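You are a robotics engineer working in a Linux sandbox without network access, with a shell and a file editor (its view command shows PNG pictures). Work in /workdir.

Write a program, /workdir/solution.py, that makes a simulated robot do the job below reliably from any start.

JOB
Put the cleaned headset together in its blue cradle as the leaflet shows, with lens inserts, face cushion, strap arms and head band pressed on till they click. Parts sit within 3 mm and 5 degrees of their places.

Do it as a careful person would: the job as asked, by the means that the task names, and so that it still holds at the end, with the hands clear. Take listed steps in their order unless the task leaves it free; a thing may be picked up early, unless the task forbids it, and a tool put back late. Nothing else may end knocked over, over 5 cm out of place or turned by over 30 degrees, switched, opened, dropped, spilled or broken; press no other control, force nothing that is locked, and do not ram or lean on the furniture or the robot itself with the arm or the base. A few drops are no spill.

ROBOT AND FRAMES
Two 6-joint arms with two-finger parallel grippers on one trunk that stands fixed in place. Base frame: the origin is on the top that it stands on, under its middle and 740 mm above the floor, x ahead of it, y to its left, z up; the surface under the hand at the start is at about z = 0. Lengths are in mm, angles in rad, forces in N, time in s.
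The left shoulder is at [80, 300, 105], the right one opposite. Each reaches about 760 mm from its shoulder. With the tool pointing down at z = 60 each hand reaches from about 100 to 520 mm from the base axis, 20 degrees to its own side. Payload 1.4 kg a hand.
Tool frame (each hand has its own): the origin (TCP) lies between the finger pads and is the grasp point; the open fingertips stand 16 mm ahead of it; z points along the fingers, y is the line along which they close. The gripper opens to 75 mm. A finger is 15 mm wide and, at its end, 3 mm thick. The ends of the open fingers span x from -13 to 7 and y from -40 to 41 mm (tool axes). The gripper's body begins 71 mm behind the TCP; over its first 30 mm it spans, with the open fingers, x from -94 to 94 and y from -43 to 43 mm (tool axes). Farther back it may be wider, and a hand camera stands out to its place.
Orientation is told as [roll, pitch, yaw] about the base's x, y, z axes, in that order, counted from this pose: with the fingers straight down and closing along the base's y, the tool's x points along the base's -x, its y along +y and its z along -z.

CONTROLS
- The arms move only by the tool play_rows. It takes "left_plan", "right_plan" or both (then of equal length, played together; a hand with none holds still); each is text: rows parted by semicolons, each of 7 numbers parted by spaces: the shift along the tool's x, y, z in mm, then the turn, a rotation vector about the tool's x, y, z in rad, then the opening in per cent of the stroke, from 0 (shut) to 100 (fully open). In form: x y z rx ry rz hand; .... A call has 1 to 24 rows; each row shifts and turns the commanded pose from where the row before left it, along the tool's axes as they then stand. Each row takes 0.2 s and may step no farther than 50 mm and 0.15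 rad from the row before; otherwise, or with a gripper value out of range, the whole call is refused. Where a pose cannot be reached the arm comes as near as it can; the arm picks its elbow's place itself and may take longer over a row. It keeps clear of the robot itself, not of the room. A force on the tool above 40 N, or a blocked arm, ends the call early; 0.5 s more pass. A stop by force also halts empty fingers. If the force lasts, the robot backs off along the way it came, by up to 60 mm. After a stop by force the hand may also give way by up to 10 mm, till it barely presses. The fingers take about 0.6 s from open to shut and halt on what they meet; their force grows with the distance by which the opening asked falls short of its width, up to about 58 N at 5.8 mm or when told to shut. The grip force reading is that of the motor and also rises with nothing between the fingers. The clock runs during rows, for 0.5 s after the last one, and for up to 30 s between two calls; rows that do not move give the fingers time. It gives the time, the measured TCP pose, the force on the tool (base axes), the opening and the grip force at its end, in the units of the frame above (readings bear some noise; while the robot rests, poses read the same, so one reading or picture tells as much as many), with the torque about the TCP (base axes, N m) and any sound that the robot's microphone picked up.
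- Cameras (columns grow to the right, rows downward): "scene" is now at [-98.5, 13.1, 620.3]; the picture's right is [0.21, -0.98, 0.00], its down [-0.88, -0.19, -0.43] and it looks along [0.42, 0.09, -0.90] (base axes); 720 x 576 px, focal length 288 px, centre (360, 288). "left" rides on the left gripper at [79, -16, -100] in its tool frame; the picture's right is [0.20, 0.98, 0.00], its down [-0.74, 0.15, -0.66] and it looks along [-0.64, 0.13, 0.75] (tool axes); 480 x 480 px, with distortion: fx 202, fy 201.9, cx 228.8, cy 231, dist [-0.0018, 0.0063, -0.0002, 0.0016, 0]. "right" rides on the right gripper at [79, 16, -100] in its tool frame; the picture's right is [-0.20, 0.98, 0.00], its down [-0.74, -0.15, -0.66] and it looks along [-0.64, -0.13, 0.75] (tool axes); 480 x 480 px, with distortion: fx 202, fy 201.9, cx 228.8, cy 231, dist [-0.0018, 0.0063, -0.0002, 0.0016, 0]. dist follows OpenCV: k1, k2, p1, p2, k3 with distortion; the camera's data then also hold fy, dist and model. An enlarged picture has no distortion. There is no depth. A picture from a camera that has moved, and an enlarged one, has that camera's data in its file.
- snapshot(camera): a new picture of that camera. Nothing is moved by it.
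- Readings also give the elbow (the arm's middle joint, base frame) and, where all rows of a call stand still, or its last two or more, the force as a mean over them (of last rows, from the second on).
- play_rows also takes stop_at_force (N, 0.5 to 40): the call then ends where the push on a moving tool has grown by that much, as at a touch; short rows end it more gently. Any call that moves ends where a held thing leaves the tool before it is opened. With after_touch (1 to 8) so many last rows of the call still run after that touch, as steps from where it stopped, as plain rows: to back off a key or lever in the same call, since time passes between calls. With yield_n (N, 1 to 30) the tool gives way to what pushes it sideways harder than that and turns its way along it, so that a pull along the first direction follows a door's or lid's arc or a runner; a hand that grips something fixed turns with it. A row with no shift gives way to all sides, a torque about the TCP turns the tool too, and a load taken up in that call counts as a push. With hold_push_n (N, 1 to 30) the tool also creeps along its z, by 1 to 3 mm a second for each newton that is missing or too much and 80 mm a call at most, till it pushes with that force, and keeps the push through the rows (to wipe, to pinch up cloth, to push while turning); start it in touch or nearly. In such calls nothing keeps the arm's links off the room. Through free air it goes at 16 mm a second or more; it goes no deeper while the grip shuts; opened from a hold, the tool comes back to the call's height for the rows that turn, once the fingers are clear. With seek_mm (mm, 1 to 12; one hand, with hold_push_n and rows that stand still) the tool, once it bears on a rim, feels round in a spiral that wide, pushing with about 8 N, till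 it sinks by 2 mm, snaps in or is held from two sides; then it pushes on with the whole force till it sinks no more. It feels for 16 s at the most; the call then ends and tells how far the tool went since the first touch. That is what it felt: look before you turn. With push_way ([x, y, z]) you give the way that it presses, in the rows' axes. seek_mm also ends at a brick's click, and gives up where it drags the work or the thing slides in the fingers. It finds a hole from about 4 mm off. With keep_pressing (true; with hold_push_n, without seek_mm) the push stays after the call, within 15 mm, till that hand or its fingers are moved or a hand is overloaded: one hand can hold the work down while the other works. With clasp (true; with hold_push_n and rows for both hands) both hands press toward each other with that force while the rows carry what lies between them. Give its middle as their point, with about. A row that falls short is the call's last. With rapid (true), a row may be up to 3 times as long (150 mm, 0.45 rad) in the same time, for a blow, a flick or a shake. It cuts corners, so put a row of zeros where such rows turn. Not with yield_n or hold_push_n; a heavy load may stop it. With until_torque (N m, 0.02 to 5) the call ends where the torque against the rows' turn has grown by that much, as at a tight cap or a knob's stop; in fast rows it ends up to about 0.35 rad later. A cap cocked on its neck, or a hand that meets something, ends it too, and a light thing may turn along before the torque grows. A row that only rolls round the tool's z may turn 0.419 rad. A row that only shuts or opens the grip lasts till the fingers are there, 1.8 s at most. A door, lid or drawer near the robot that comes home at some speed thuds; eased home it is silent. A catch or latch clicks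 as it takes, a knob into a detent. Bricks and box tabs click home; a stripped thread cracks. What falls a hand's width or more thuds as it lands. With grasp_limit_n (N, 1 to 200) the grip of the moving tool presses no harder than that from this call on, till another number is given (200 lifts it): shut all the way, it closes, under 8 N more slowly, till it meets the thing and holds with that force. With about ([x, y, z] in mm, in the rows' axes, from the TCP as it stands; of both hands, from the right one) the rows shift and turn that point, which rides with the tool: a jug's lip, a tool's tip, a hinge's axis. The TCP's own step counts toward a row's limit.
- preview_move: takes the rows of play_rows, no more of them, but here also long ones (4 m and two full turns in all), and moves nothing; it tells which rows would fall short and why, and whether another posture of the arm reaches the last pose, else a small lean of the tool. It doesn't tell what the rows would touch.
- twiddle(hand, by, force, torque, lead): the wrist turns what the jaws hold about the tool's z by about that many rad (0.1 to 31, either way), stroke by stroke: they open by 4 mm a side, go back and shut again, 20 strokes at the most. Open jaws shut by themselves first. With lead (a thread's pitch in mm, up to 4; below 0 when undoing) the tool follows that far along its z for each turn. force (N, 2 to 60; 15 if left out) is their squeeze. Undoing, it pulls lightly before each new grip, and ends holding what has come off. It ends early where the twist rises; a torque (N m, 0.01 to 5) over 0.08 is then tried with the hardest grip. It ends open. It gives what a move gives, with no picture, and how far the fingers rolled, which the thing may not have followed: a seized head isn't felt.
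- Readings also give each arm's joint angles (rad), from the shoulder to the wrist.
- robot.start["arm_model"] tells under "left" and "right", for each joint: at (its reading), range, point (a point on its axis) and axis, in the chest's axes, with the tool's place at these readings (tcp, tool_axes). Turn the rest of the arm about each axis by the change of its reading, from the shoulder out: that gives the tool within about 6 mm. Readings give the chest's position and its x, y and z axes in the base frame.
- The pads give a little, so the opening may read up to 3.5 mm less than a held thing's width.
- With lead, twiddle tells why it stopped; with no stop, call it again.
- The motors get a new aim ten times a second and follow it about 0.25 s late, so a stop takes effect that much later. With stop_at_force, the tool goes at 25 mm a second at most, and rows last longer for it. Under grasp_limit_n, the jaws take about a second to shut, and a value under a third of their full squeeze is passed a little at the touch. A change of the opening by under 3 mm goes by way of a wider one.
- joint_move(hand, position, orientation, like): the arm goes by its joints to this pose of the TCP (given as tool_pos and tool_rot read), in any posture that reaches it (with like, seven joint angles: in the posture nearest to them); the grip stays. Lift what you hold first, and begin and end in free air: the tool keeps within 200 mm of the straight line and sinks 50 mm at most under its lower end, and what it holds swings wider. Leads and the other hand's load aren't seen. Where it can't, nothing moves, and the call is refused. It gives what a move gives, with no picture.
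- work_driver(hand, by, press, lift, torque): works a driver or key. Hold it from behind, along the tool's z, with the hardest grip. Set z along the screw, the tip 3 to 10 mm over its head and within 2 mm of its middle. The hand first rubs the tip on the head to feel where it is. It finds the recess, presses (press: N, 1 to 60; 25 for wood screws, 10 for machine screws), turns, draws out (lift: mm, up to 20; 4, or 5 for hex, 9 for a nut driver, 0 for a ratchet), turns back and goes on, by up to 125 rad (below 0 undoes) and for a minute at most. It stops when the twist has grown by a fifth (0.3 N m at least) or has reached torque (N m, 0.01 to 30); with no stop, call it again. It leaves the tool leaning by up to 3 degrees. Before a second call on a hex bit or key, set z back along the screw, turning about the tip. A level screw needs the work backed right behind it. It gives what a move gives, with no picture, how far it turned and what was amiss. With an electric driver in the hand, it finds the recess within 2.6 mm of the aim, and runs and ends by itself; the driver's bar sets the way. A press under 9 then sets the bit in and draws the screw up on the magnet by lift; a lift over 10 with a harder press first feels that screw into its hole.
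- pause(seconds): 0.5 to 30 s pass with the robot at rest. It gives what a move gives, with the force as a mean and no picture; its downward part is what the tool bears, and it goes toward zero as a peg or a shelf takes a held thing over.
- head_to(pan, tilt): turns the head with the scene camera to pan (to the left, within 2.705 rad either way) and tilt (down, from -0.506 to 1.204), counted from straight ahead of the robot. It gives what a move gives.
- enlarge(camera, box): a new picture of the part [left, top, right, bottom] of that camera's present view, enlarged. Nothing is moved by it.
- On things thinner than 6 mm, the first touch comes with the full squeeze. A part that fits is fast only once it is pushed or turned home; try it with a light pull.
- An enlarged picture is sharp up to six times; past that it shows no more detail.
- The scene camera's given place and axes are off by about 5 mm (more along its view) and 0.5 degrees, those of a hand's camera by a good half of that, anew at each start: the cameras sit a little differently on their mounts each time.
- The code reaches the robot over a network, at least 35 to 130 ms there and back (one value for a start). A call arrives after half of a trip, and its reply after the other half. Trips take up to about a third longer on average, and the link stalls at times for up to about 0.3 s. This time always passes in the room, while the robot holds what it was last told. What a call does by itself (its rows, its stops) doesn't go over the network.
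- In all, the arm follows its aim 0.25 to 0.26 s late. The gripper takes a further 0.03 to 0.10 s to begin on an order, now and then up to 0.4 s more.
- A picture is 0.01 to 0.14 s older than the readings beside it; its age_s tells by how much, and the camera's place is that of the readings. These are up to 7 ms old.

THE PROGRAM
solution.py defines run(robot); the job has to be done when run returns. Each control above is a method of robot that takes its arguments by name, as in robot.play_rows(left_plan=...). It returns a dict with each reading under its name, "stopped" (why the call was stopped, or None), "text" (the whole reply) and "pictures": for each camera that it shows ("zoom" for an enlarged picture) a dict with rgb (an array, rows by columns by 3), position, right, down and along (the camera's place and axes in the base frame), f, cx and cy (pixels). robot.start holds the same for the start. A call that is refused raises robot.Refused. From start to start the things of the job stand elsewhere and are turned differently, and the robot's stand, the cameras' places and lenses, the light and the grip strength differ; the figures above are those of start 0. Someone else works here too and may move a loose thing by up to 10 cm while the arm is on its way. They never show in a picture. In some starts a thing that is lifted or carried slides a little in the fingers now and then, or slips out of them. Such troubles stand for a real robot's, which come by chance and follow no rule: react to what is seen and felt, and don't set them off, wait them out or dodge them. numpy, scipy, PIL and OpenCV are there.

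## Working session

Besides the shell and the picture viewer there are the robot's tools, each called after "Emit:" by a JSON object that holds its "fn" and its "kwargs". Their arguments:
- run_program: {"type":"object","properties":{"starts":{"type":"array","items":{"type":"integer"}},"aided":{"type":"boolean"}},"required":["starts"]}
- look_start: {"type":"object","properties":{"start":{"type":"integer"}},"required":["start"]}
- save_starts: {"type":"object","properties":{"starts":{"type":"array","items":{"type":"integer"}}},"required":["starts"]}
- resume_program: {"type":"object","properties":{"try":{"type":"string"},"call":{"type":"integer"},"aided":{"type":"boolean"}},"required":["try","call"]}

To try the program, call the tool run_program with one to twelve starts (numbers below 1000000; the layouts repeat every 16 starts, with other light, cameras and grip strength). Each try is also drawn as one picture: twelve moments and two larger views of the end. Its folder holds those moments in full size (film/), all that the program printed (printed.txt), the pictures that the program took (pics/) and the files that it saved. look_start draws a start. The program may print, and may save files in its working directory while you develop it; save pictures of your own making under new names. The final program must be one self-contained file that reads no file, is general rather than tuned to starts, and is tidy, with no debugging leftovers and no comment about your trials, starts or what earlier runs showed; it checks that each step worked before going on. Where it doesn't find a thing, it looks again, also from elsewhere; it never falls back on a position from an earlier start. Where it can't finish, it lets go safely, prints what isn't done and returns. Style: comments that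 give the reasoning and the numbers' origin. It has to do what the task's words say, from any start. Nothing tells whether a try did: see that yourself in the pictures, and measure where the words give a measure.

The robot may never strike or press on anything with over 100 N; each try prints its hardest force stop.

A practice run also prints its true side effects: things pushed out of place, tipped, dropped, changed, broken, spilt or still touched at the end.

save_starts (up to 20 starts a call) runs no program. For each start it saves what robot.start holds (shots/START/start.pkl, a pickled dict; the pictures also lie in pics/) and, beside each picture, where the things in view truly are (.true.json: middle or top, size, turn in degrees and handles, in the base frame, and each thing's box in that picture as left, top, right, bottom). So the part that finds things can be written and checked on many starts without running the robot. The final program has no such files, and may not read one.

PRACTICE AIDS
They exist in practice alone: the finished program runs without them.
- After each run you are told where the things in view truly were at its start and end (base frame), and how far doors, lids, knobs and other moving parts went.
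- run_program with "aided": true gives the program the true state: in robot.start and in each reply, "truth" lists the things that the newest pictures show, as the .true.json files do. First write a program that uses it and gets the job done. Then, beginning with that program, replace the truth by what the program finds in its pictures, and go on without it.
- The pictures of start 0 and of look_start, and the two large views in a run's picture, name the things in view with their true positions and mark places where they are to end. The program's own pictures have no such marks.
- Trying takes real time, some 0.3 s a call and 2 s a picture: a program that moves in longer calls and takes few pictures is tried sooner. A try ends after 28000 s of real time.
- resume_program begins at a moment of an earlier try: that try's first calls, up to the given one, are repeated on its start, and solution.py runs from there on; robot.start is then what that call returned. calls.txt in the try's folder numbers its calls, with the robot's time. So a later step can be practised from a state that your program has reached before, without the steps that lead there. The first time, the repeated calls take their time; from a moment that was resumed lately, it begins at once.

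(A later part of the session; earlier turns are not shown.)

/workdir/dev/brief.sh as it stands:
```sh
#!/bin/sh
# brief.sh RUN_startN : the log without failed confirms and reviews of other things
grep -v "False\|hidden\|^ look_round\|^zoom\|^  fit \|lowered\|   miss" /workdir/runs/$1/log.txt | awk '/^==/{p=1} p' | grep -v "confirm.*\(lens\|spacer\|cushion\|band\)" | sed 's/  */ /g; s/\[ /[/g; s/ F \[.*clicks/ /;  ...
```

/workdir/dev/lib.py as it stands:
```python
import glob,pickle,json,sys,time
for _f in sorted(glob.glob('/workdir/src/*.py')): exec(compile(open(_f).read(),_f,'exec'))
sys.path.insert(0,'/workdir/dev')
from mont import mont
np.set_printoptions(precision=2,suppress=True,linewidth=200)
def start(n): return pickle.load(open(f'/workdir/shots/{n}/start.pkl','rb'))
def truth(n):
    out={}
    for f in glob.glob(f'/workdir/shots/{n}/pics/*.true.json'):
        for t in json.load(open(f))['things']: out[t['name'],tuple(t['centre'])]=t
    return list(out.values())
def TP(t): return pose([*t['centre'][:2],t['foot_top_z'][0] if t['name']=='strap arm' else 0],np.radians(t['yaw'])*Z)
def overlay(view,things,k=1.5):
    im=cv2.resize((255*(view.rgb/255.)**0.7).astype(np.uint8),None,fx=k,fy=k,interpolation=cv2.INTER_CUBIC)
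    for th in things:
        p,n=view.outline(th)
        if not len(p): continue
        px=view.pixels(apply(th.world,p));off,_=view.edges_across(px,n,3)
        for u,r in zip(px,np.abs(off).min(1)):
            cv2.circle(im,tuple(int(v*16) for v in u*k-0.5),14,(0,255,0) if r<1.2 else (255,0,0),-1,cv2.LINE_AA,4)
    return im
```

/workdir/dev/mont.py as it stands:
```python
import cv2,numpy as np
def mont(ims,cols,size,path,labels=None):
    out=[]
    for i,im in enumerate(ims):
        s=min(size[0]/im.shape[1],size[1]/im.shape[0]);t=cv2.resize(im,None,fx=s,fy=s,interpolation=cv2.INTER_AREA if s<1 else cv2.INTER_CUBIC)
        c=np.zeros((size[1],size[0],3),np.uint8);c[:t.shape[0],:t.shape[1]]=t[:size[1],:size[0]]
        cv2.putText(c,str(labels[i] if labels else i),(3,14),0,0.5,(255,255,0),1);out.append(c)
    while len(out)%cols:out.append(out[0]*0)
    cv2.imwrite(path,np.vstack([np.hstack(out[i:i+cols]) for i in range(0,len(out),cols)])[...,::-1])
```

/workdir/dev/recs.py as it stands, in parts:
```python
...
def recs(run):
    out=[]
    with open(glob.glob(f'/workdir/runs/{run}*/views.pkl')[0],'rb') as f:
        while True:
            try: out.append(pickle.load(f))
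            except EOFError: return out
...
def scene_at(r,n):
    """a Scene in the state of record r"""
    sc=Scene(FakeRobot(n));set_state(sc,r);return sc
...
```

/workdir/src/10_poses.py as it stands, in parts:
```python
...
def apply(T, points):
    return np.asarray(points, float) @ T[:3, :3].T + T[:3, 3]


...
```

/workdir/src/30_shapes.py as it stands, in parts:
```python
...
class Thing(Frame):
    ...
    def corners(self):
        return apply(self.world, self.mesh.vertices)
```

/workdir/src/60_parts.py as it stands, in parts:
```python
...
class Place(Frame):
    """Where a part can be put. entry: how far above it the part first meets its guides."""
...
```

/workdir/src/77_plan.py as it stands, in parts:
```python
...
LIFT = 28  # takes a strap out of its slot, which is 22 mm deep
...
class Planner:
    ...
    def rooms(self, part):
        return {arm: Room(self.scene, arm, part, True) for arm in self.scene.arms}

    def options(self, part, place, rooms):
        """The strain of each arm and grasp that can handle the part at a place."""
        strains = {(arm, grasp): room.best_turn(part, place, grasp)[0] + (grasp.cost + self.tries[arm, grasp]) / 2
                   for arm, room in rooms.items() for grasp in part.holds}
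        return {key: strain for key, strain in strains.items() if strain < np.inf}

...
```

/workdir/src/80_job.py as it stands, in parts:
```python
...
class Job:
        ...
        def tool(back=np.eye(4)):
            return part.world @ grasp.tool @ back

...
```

View /workdir/pics/v.png

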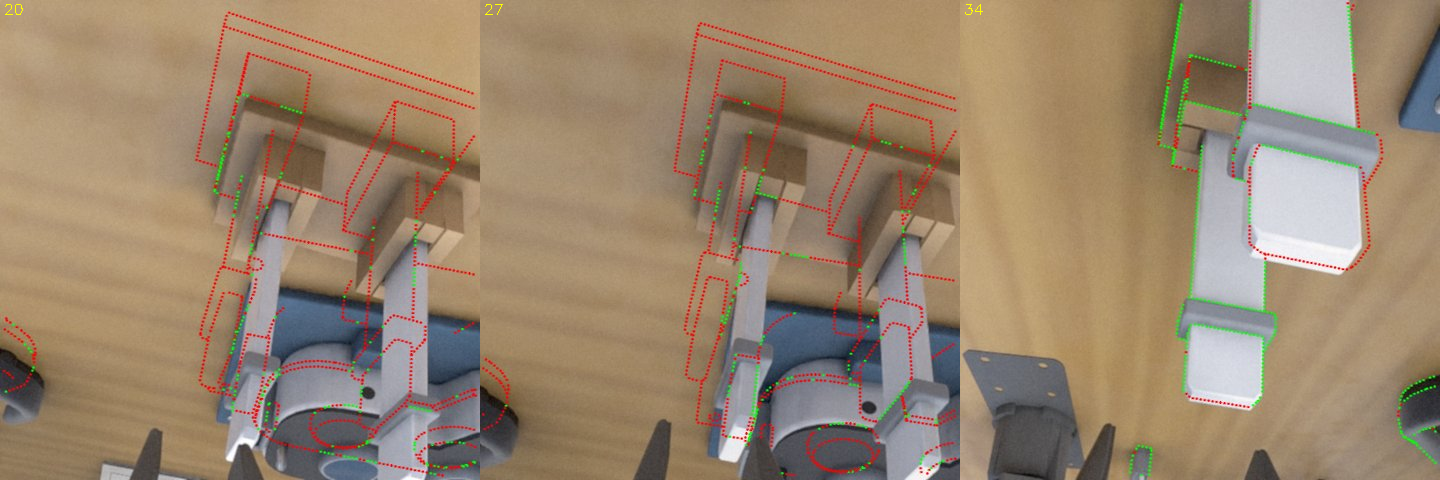

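```bash
cd /workdir && for s in 2 3 0; do echo "= $s"; dev/brief.sh 026_start$s 150 | sed 's/True \[[0-9, ]\{30,\}\]/True [many]/' | awk '/^DROP/{n++} n>=2' | grep -A14 -m1 -B4 "sight.*FAIL" | cut -c1-125; done
```

```text
= 2
 press off [-0.2 0.9 -1.6 0.1 0.1 0.1]  True t 426.6
 confirm [120] head strap arm True [79] [381.6 67.7 2.9 56.8] from guess 3
== strap arm [381.6 67.7 56.8] left w 22 lean 148 STOP [200. -110. 2.9 129.3] t 438.6 
 sight [121] 1 cra92 vis90 cus98 arm65 | [-5.6 4.4 -4.3 0.8 0.4 -0.6] 
 sight [122] FAIL 2 cra88 arm57 | [0. 0. 0. 0. 0. 0.] 
the strap arm is not seen where it should be
 confirm [135] head strap arm True [59, 84, 53, 35, 37, 13, 50, 22, 42, 8, 40, 49, 40, 48, 42, 17, 47, 45, 46, 51, 39, 13, 34
== strap arm [346.3 61.2 52.7] left w 22 lean 33 STOP [293.6 -59.9 7.9 -93. ] t 461.1 
 sight [136] FAIL 2 cra77 vis78 arm95 arm48 | [0. 0. 0. 0. 0. 0.] 
the strap arm is not seen where it should be
 confirm [149] head strap arm True [64, 38, 84, 47, 48, 41, 40, 61, 9, 56, 33, 75, 50, 37, 55, 15, 47, 50, 50, 46, 26, 58, 29
== strap arm [340.8 61.6 50.9] left w 22 lean 35 STOP [293.6 -59.9 7.9 -93. ] t 511.1 
 sight [150] FAIL 2 cra82 vis79 arm97 arm42 | [0. 0. 0. 0. 0. 0.] 
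the strap arm is not seen where it should be
 confirm [210] head strap arm True [57, 60, 48, 20, 87, 60, 35, 49, 16, 60, 18, 59, 40, 77, 48, 31, 48, 47, 50, 56, 67, 38, 2
== strap arm [342.5 61.9 50.8] left w 22 lean 34 STOP [293.6 -59.9 7.9 -93. ] t 762.9 
 sight [211] FAIL 2 cra83 vis79 arm98 arm51 | [0. 0. 0. 0. 0. 0.] 
the strap arm is not seen where it should be
 confirm [224] head strap arm True [39, 63, 47, 5, 55, 85, 45, 37, 37, 38, 35, 56, 72, 25, 32, 54, 34, 43, 53, 39, 41, 62, 32
= 3
 confirm [77] head strap arm True [96, 82] [315.7 -157.6 2.9 -97. ] from guess 14
 confirm [86] head strap arm True [60, 44, 66, 68, 74, 59, 53, 51, 56, 54, 52, 64, 61, 48, 73, 58, 83, 63, 55, 56, 46, 69, 56
== strap arm [315.7 -157.6 -97. ] right w 22 lean 133 STOP [192.5 -173.9 7.9 -75.5] t 234.2 
 sight [87] 1 cra61 vis82 blo83 cus83 fra94 arm71 arm44 | [-0.7 -0.4 1. 0. -0.5 -0.2] 
 sight [88] FAIL 2 cra46 vis86 blo76 cus95 arm54 | [0. 0. 0. 0. 0. 0.] 
the strap arm is not seen where it should be
 confirm [94] head strap arm True [84] [283.3 -203.8 93.9 74.1] from guess 2
 confirm [100] head strap arm True [95, 81] [315.7 -157.6 2.9 -96.9] from guess 14
== strap arm [315.7 -157.6 -96.9] right w 22 lean 133 STOP [193.2 -174.2 7.9 -75.4] t 319.6 
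 sight [101] 1 cra62 vis82 blo85 cus83 fra94 arm41 arm70 | [-0.1 -0. 0.7 0. 0. -0. ] 
 sight [102] FAIL 2 cra51 vis86 blo75 cus93 arm55 | [0. 0. 0. 0. 0. 0.] 
the strap arm is not seen where it should be
 confirm [108] head strap arm True [84] [283. -203.6 94.3 74.6] from guess 1
 confirm [114] head strap arm True [96, 81] [315.7 -157.6 2.9 -97. ] from guess 14
== strap arm [315.7 -157.6 -97. ] right w 22 lean 133 STOP [193.3 -174.2 7.9 -75.3] t 398.1 
 sight [115] 1 cra63 vis81 blo86 cus81 fra94 arm43 arm69 | [-0. 0.3 0.3 -0.1 -0. -0. ] 
 sight [116] FAIL 2 cra49 vis85 blo77 cus88 arm53 | [0. 0. 0. 0. 0. 0.] 
the strap arm is not seen where it should be
 confirm [122] head strap arm True [82] [283.8 -203.9 93.2 75.5] from guess 2
= 0
 >> 339.1 heard snap
 press off [-0.9 0.8 -1.6 0.2 0.5 0.4]  True t 339.1
 confirm [85] head strap arm True [97] [240.4 115.7 2.9 77.2] from guess 8
== strap arm [240.4 115.7 77.2] left w 22 lean 133 STOP [195. 105. 2.9 70.1] t 351.7 
 sight [86] FAIL 2 cra70 vis97 blo86 arm24 | [0. 0. 0. 0. 0. 0.] 
the strap arm is not seen where it should be
 confirm [97] head strap arm True [68, 91] [243. 116.1 2.9 78.1] from guess 133
== strap arm [243. 116.1 78.1] left w 22 lean 133 STOP [195. 105. 2.9 70.1] t 367.1 
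 sight [100] FAIL 2 cra80 vis97 blo94 arm21 | [0. 0. 0. 0. 0. 0.] 
the strap arm is not seen where it should be
 confirm [111] head strap arm True [67, 91] [243. 116.1 2.9 78.1] from guess 133
== strap arm [243. 116.1 78.1] left w 22 lean 133 STOP [195. 105. 2.9 70.1] t 409.2 
 sight [113] FAIL 2 cra66 vis100 blo88 arm25 | [0. 0. 0. 0. 0. 0.] 
the strap arm is not seen where it should be
 confirm [124] head strap arm True [68, 91] [243. 116.2 2.9 78.1] from guess 133
== strap arm [243. 116.2 78.1] left w 22 lean 133 STOP [195. 105. 2.9 70.1] t 453.9 
 sight [127] FAIL 2 cra70 vis93 blo87 arm24 | [0. 0. 0. 0. 0. 0.] 
the strap arm is not seen where it should be
 confirm [138] head strap arm True [68, 91] [243. 116.1 2.9 78.1] from guess 133
```

```bash
cd /workdir && python3 - <<'E'
import sys,cv2
sys.path.insert(0,'dev')
from mont import mont
L=[(2,120),(2,122),(2,135),(2,136),(3,77),(3,86),(3,88),(0,85),(0,86),(0,97)]
mont([cv2.imread(f'runs/026_start{s}/o{i:03d}.jpg')[...,::-1] for s,i in L],5,(320,320),'pics/v.png',[f'{s}:{i}' for s,i in L])
E
```

```text
(no output)
```

View /workdir/pics/v.png

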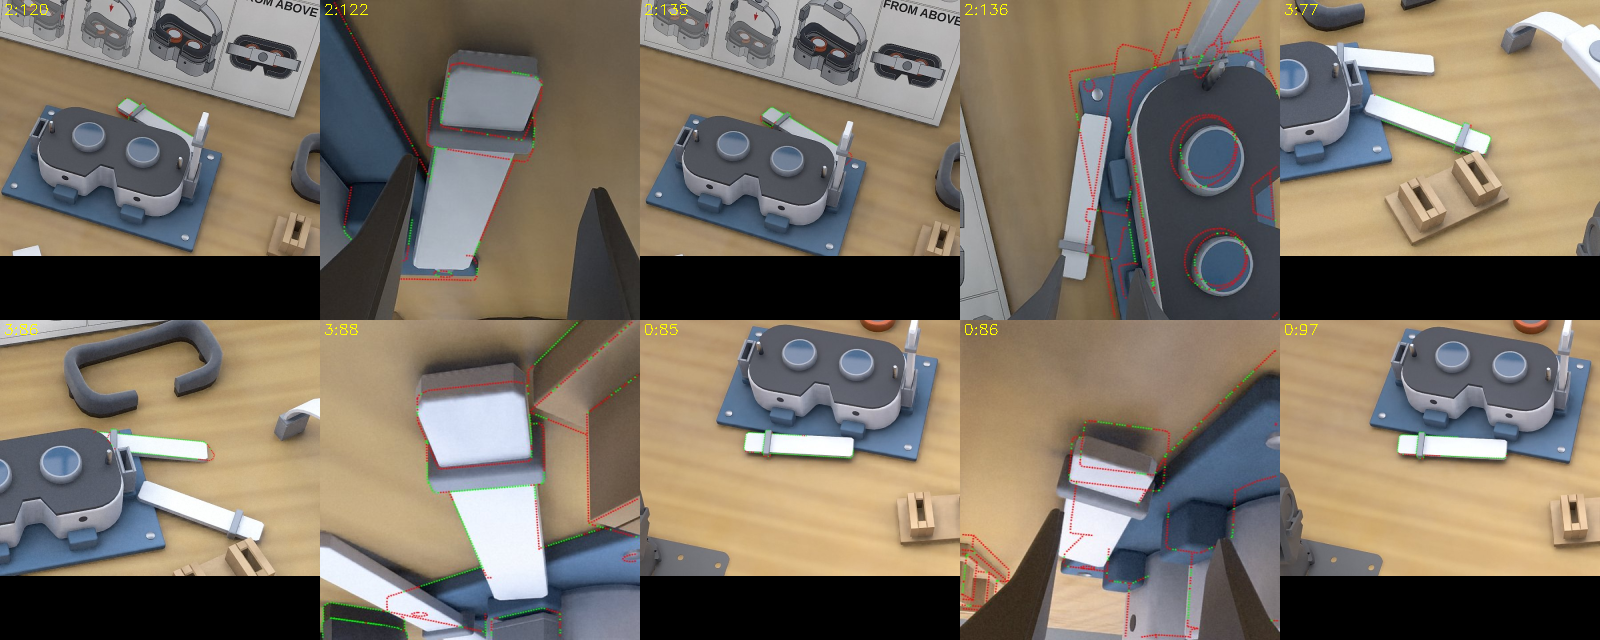

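```bash
cd /workdir && cat > /tmp/b.py <<'E'
exec(open('/workdir/dev/recs.py').read())
import re
ims=[];labs=[]
for s in (6,1,7,4,8,5,13):
    L=open(f'/workdir/runs/026_start{s}/log.txt').read().split('\n')
    k=[i for i,l in enumerate(L) if 'cannot be brought' in l or 'no place to' in l][-1]
    n=[int(m[1]) for l in L[:k] if (m:=re.match(r'  confirm \[(\d+)\] \w+ strap arm True',l))][-1]
    R={r['n']:r for r in recs(f'026_start{s}/../026_start{s}')};r=R[n];sc=scene_at(r,s);sc.bare[:]=True;pl=Planner(sc)
    ims.append(cv2.imread(f'/workdir/runs/026_start{s}/o{n:03d}.jpg')[...,::-1]);labs.append(s)
    for part in sc.parts[4:6]:
        if part not in sc.known or part.parent: continue
        T=part.world;takes=pl.options(part,Place(T,None,LIFT-8),pl.rooms(part))
        print(s,n,apply(T,[0,0,60]).round(),T[:3,2].round(2),'x',T[:3,0].round(2),'low %.0f'%part.corners()[:,2].min(),'takes',[(a.side[0],g.width,round(g.tool[2,3]),round(v,1)) for (a,g),v in takes.items()][:6])
mont(ims,4,(360,290),'/workdir/pics/v.png',labs)
E
python3 /tmp/b.py
```

```text
6 259 [234.  48.   5.] [ 0.5  -0.86  0.03] x [ 0.02 -0.03 -1.  ] low -0 takes []
1 244 [338. -87.   5.] [ 0.93 -0.36  0.03] x [ 0.03 -0.01 -1.  ] low -0 takes [('r', 22, 70, np.float64(4.8))]
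1 244 [372.  57.  42.] [ 0.59  0.12 -0.8 ] x [-0.78 -0.17 -0.6 ] low -7 takes []
7 304 [ 439. -304.    5.] [ 0.99 -0.12  0.03] x [ 0.03 -0.   -1.  ] low -0 takes [('r', 22, 70, np.float64(6.0))]
7 304 [ 530. -242.    5.] [-0.94  0.34  0.03] x [-0.03  0.01 -1.  ] low -0 takes [('r', 22, 110, np.float64(5.5))]
4 224 [169. -29.  20.] [-0.98 -0.2   0.06] x [ 0.2  -0.98  0.01] low 6 takes [('l', 6, 110, 3.0), ('l', 6, 70, 4.0), ('l', 6, 70, 4.0), ('r', 6, 110, np.float64(3.1)), ('r', 6, 70, 4.0)]
8 158 [475. -94.  16.] [ 0.2  -0.97 -0.1 ] x [0.67 0.06 0.74] low -1 takes [('r', 6, 70, np.float64(6.0)), ('r', 6, 70, 4.0)]
8 158 [211.  64.  18.] [-0.7   0.7  -0.13] x [0.2  0.37 0.91] low 3 takes [('l', 22, 110, np.float64(4.5))]
5 83 [374.  50.   5.] [0.88 0.47 0.03] x [ 0.03  0.02 -1.  ] low -0 takes [('l', 22, 70, np.float64(5.3))]
5 83 [340. 133.  30.] [0.61 0.46 0.65] x [-0.45  0.87 -0.19] low -16 takes [('l', 6, 118, np.float64(2.7)), ('l', 6, 117, np.float64(1.0)), ('l', 6, 117, 0.7), ('l', 6, 116, 0.9), ('l', 6, 115, 1.0), ('l', 6, 113, 2.7)]
13 105 [ 130. -212.   29.] [-0.68 -0.56  0.47] x [-0.55 -0.03 -0.84] low -3 takes []
```

View /workdir/pics/v.png

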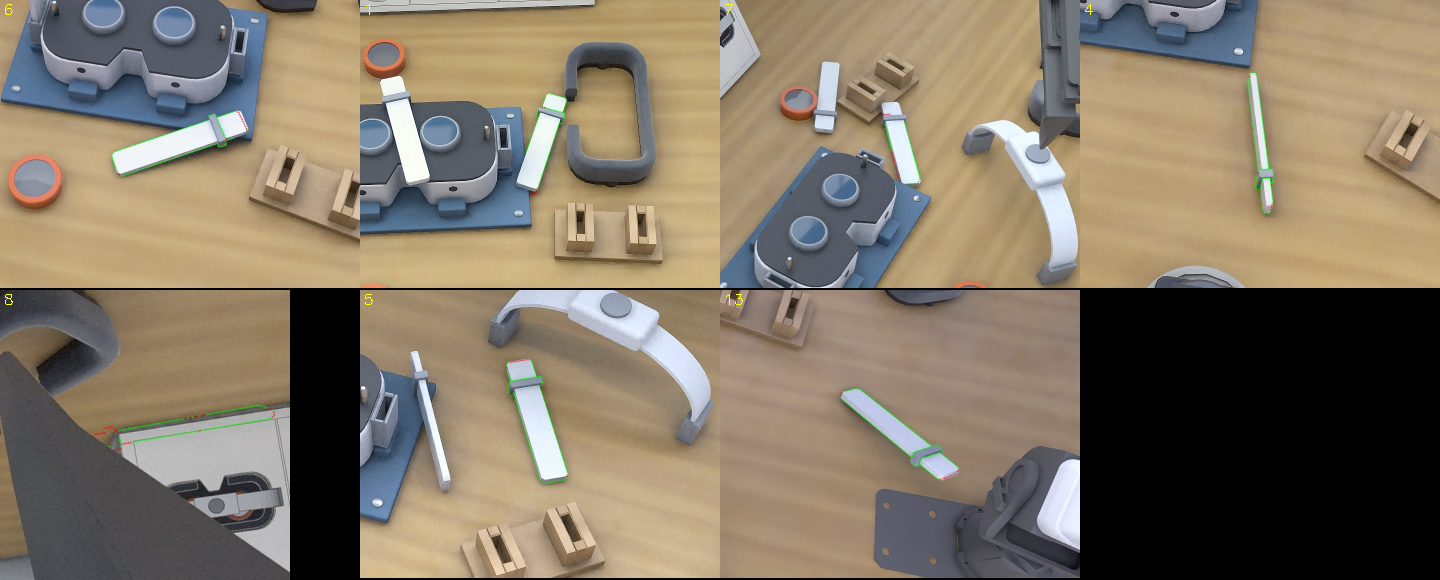

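```bash
cd /workdir && wc -l src/*.py && cat build.sh
```

```text
   73 src/10_poses.py
   95 src/20_kin.py
  243 src/30_shapes.py
  235 src/40_fit.py
  172 src/50_arm.py
   92 src/60_parts.py
  108 src/70_find.py
  265 src/75_scene.py
  187 src/77_plan.py
  293 src/80_job.py
 1763 total
#!/bin/sh
# build.sh [extra dev files]: concatenates src (and the dev files) into solution.py
cd /workdir; cat src/*.py "$@" > solution.py; python3 -m py_compile solution.py
```

```bash
cd /workdir && cat src/80_job.py
```

```text
# ---------------------------------------------------------------------------
# The job
# ---------------------------------------------------------------------------


class Job:
    def __init__(self, robot):
        self.robot, self.scene = robot, Scene(robot)
        self.planner = Planner(self.scene)

    # ----- moving through free air

    def travel(self, arm, goal):
        arm.recall(goal)
        arm.follow(Room(self.scene, arm, arm.held).route(arm.q, goal))
        if arm.adrift:
            arm.anchor()
            arm.adrift = False

    def swing(self, arm, goal):
        if np.abs(arm.q - goal).max() < 0.1:
            return
        if self.scene.known:
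            self.travel(arm, goal)
        else:
            arm.follow(np.linspace(arm.q, goal, 12)[1:])

    def park(self):
        for arm in self.scene.arms:
            self.swing(arm, PARKED)

    def approach(self, arm, tool, target):
        """Come down to a tool pose, given as a function, looking at the target on the way.

        Before the first look the hand may be 25 mm from where it is read, so that is taken 30 mm clear of everything.
        """
        room, q = Room(self.scene, arm, arm.held), inverse(arm.side, tool())
        lift = max(np.arange(0.06, 0.45, 0.03),
                   key=lambda by: min(room.gaps(arm_spheres(arm.side, lifted(q, by), arm.load())).min(), 30) - 10 * by)
        self.travel(arm, lifted(q, lift))
        arm.way_out = arm.tool.local
        for doubt, end in ((7, lift / 2), (2, 0)) if lift > 0.13 else ((7, 0),):
            if target:
                self.scene.sight(arm, target, doubt)
            arm.follow(np.linspace(arm.q, lifted(inverse(arm.side, tool()), end), 6)[1:])

    def withdraw(self, arm):
        way_out, arm.way_out = arm.way_out, None
        if way_out is not None:
            arm.line(way_out, 6)

    # ----- finding

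    def get_ready(self):
        """Fold the arms out of the head's sight, find everything, and let each hand take its bearings on the cradle."""
        for arm in self.scene.arms:
            up = lifted(arm.q, 0.3)
            arm.follow(np.vstack([np.linspace(arm.q, up, 5)[1:], np.linspace(up, np.r_[up[0], FOLDED], 10)[1:]]))
            self.scene.calibrate(arm)
        self.park()
        self.find([self.scene.cradle], [None])
        self.find(self.scene.parts, [None], False)
        for arm in self.scene.arms:
            x, y, _ = self.scene.cradle.world[:3, 3] - arm_base(arm.side)
            self.swing(arm, np.r_[np.clip(-SIDES[arm.side] * np.arctan2(y, x) - 0.3, -0.8, 0.7), FOLDED])
            with contextlib.suppress(Setback):
                self.scene.sight(arm, self.scene.cradle, 10)
            self.park()

    def find(self, wanted, eyes, insist=True):
        """Look for the wanted things, and while one is missing again with the arms swung elsewhere."""
        scene = self.scene
        for lookout in [PARKED] + LOOKOUTS:
            if all(thing in scene.known for thing in wanted):
                break
            for arm in scene.arms:
                with contextlib.suppress(Setback):
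                    self.swing(arm, lookout)
            for eye in eyes:
                if any(thing not in scene.known for thing in wanted):
                    scene.look_round(eye)
        self.park()
        lacking = [thing.name for thing in wanted if thing not in scene.known]
        if lacking and insist:
            raise Setback("not found: " + ", ".join(lacking))

    # ----- taking up

    def pick(self, arm, part, grasp):
        """Grip the part; tells the tool's pose there."""
        scene = self.scene
        turn = Room(scene, arm, part).best_turn(part, Place(part.world, None, LIFT - 8), grasp)[1]
        part.local = part.local @ turn

        def tool(back=np.eye(4)):
            return part.world @ grasp.tool @ back

        arm.opening, arm.latched = grasp.opening, False
        self.approach(arm, lambda: tool(BACK_OFF), part)
        arm.way_out = tool(BACK_OFF)
        for back in (5, 0):
            scene.sight(arm, part, 2)
            arm.line(tool(pose(-back * Z)), 6)
        if arm.trim(tool(), [PAD], 1.0, 3) > 3.5:  # half the room beside each finger
            raise Setback(f"the fingers do not get round the {part.name}")
        arm.grip(0)
        # The pads give by up to 3.5 mm; on a strap they may have caught the collar, which is 6 mm thicker.
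        if not max(grasp.width - 4.5, 2) < arm.reading("width") < grasp.width + 7:
            arm.grip(grasp.opening)
            scene.forget(part)
            raise Setback(f"the fingers missed the {part.name}")
        # The pads centre and square what they grip. Along them and about their axis it stays as it was seen.
        off = twist(pose(-PAD) @ inv(arm.tool.local) @ part.world @ grasp.tool @ pose(PAD)) * [1, 0, 1, 0, 1, 0]
        part.parent, part.local = arm.tool, pose(PAD) @ pose(off[:3], off[3:]) @ pose(-PAD) @ inv(grasp.tool)
        part.askew = False
        arm.held, arm.way_out = part, raised(arm.tool.local, LIFT)
        return arm.tool.local

    # ----- putting down

    def put(self, arm, grasp, place):
        """Bring the held part to a place, and if that is its seat press it home."""
        part = arm.held
        strain, turn = Room(self.scene, arm, part).best_turn(part, place, Grasp(inv(part.local), grasp.width), 0.02)
        if strain == np.inf:
            raise Setback(f"the {part.name} cannot be put there as it lies in the fingers")
        goal = Place(place.local @ turn, place.parent, place.entry)
        if not place.parent:
            return self.set_down(arm, self.tool_over(arm, goal, 0), 12)
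        self.fit_on(arm, goal)
        if place in part.seats:
            self.press(arm, goal)
        if self.miss(arm, goal)[1] > min(goal.entry / 2, 8):
            raise Setback(f"the {part.name} sticks too high on its guides to be let go")

    def leave(self, arm, place):
        """Let the held part go at its place, if it has one, and note whether it is home."""
        part = arm.held
        flat = place in part.seats and self.miss(arm, place)[1] < 1.5
        if place:
            part.parent, part.local = None, place.world
        else:
            self.scene.forget(part)
        arm.held, arm.way_out = None, None
        with contextlib.suppress(Setback):
            arm.send([arm.q])  # take the push off before the fingers open
        arm.way_out = arm.tool.local @ BACK_OFF
        try:
            arm.grip(min(arm.reading("width") + 15, STROKE))
            self.withdraw(arm)
        except Setback as setback:
            self.recover(setback)
        if place in part.seats:
            # Only a catch that still holds with the hand off counts. Otherwise the part is loose, and is gripped anew.
            if not (arm.latched if part.has_catch else flat):
                raise Setback(f"the {part.name} did not go home")
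            part.seat = place
            part.ride(self.scene.visor)

    def tool_over(self, arm, goal, height):
        return raised(goal.world, height) @ inv(arm.held.local)

    def miss(self, arm, goal):
        """How far the held part's mates are from their places: sideways, and the highest one's height."""
        off = apply(arm.held.world, arm.held.mates) - apply(goal.world, arm.held.mates)
        return norm(off[:, :2]).max(), off[:, 2].max()

    def lower(self, arm, tool, depth):
        """Go down the upright through a tool pose till something stops the hand, at most to this depth under it.

        A step is 6 mm, so what is met is pressed with about 6 N.
        """
        height = (arm.tool.local - tool)[2, 3]
        while height > 1 - depth and not arm.latched:
            arm.line(raised(tool, max(height - 6, -depth - 1)), 3, False)
            before, height = height, (arm.tool.local - tool)[2, 3]
            if height > before - 1.5:
                return

    def set_down(self, arm, tool, clearance):
        self.approach(arm, lambda: raised(tool, clearance), None)
        self.lower(arm, tool, 25)

    def fit_on(self, arm, goal):
        """Line the part up just over its guides, then lower it on them."""
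        scene, part, target = self.scene, arm.held, goal.lineage()[-1]
        self.approach(arm, lambda: self.tool_over(arm, goal, goal.entry + 7), target)
        scene.sight(arm, target, 2)
        for _ in range(4):
            if arm.trim(self.tool_over(arm, goal, goal.entry + 3), apply(part.local, part.mates), 0.7) > 5:
                raise Setback(f"something keeps the {part.name} from its place")
            scene.sight(arm, target, 1, True)
            if self.miss(arm, goal)[0] < 1:  # the guides' chamfers take up about 2 mm
                break
        arm.way_out = self.tool_over(arm, goal, goal.entry + 8)
        # Till the guides have it, it goes down turned as it is: a joint that stands still adds no scatter.
        shift = (apply(goal.world, part.mates) - apply(part.world, part.mates)).mean(0)
        self.lower(arm, pose(shift + (goal.entry - 3) * Z) @ arm.tool.local, 0)
        self.lower(arm, self.tool_over(arm, goal, 0), 0)
        if not arm.latched:
            scene.sight(arm, target, 1.5, True)
            aside, above = self.miss(arm, goal)
            if aside > (5 if above < goal.entry - 3.5 else 1.5):  # beside a guide, or on top of one
                raise Setback(f"the {part.name} did not slip on")

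    def press(self, arm, goal):
        """Press ever harder till it clicks or, if it has no catch, lies flat; tells whether it did."""
        part, aim = arm.held, arm.aim
        for force in (4, 8, 12, 16, 20, 24, 28, None):
            if arm.latched if part.has_catch else self.miss(arm, goal)[1] < 1.5:
                return True
            arm.send([aim + arm.lean(-force * Z, apply(part.world, part.mates).mean(0)) if force else arm.q])
        self.scene.sight(arm, self.scene.cradle, 1.5, True)
        return False

    # ----- the whole

    def recover(self, setback):
        """Find out whether the hands still hold what they did, and take them out of tight places."""
        print(setback)
        for arm in self.scene.arms:
            with contextlib.suppress(Setback):
                if arm.held:
                    arm.send([], rest=4)
                    if arm.reading("width") < 2:
                        self.scene.forget(arm.held)
                        arm.held = None
                self.withdraw(arm)

    def deliver(self, arm, grasp, place, origin):
        """Put the held part in its place; failing that, where it can be gripped anew; failing that, back."""
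        part = arm.held
        for attempt in range(8):
            try:
                if attempt == 0 and self.scene.seats_under(part) and self.press(arm, place):
                    break  # it had been left loose on its seat
                self.withdraw(arm)
                if attempt < 6:
                    self.scene.feel(arm)
                    if attempt >= 4:
                        place = self.planner.stopover(part, arm, Grasp(inv(part.local), grasp.width))
                    self.put(arm, grasp, place)
                else:
                    place = None
                    self.set_down(arm, origin, LIFT)
                break
            except Setback as setback:
                if arm.latched:  # lifted now, it would take the visor with it
                    break
                self.recover(setback)
                if not arm.held:
                    return
        self.leave(arm, place)

    def install(self, like):
        """Fit one of these like parts, or bring it a stage nearer."""
        scene = self.scene
        self.park()
        scene.review()
        self.find(like, [None] + scene.arms)
        part, arm, grasp, place = self.planner.plan(like)
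        self.planner.tries[arm, grasp] += 1
        try:
            origin = self.pick(arm, part, grasp)
        except Setback:
            self.planner.tries[arm, grasp] += 4 * (part in scene.known)  # if the part is there, the grasp is at fault
            raise
        self.deliver(arm, grasp, place, origin)

    def work(self):
        self.get_ready()
        for name in dict.fromkeys(part.name for part in self.scene.parts):
            for attempt in itertools.count():
                like = [part for part in self.scene.parts if part.name == name and not part.seat]
                if not like:
                    break
                if attempt == 10:
                    raise Setback(f"the {name} will not go on, and the later parts must wait for it")
                try:
                    self.install(like)
                except Setback as setback:
                    self.recover(setback)


def run(robot):
    job = Job(robot)
    for step in (job.work, job.park):
        try:
            step()
        except Setback as setback:
            job.recover(setback)
    undone = [part.name for part in job.scene.parts if not part.seat]
    print("Not fitted: " + ", ".join(undone) if undone else "The headset is together.")
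```

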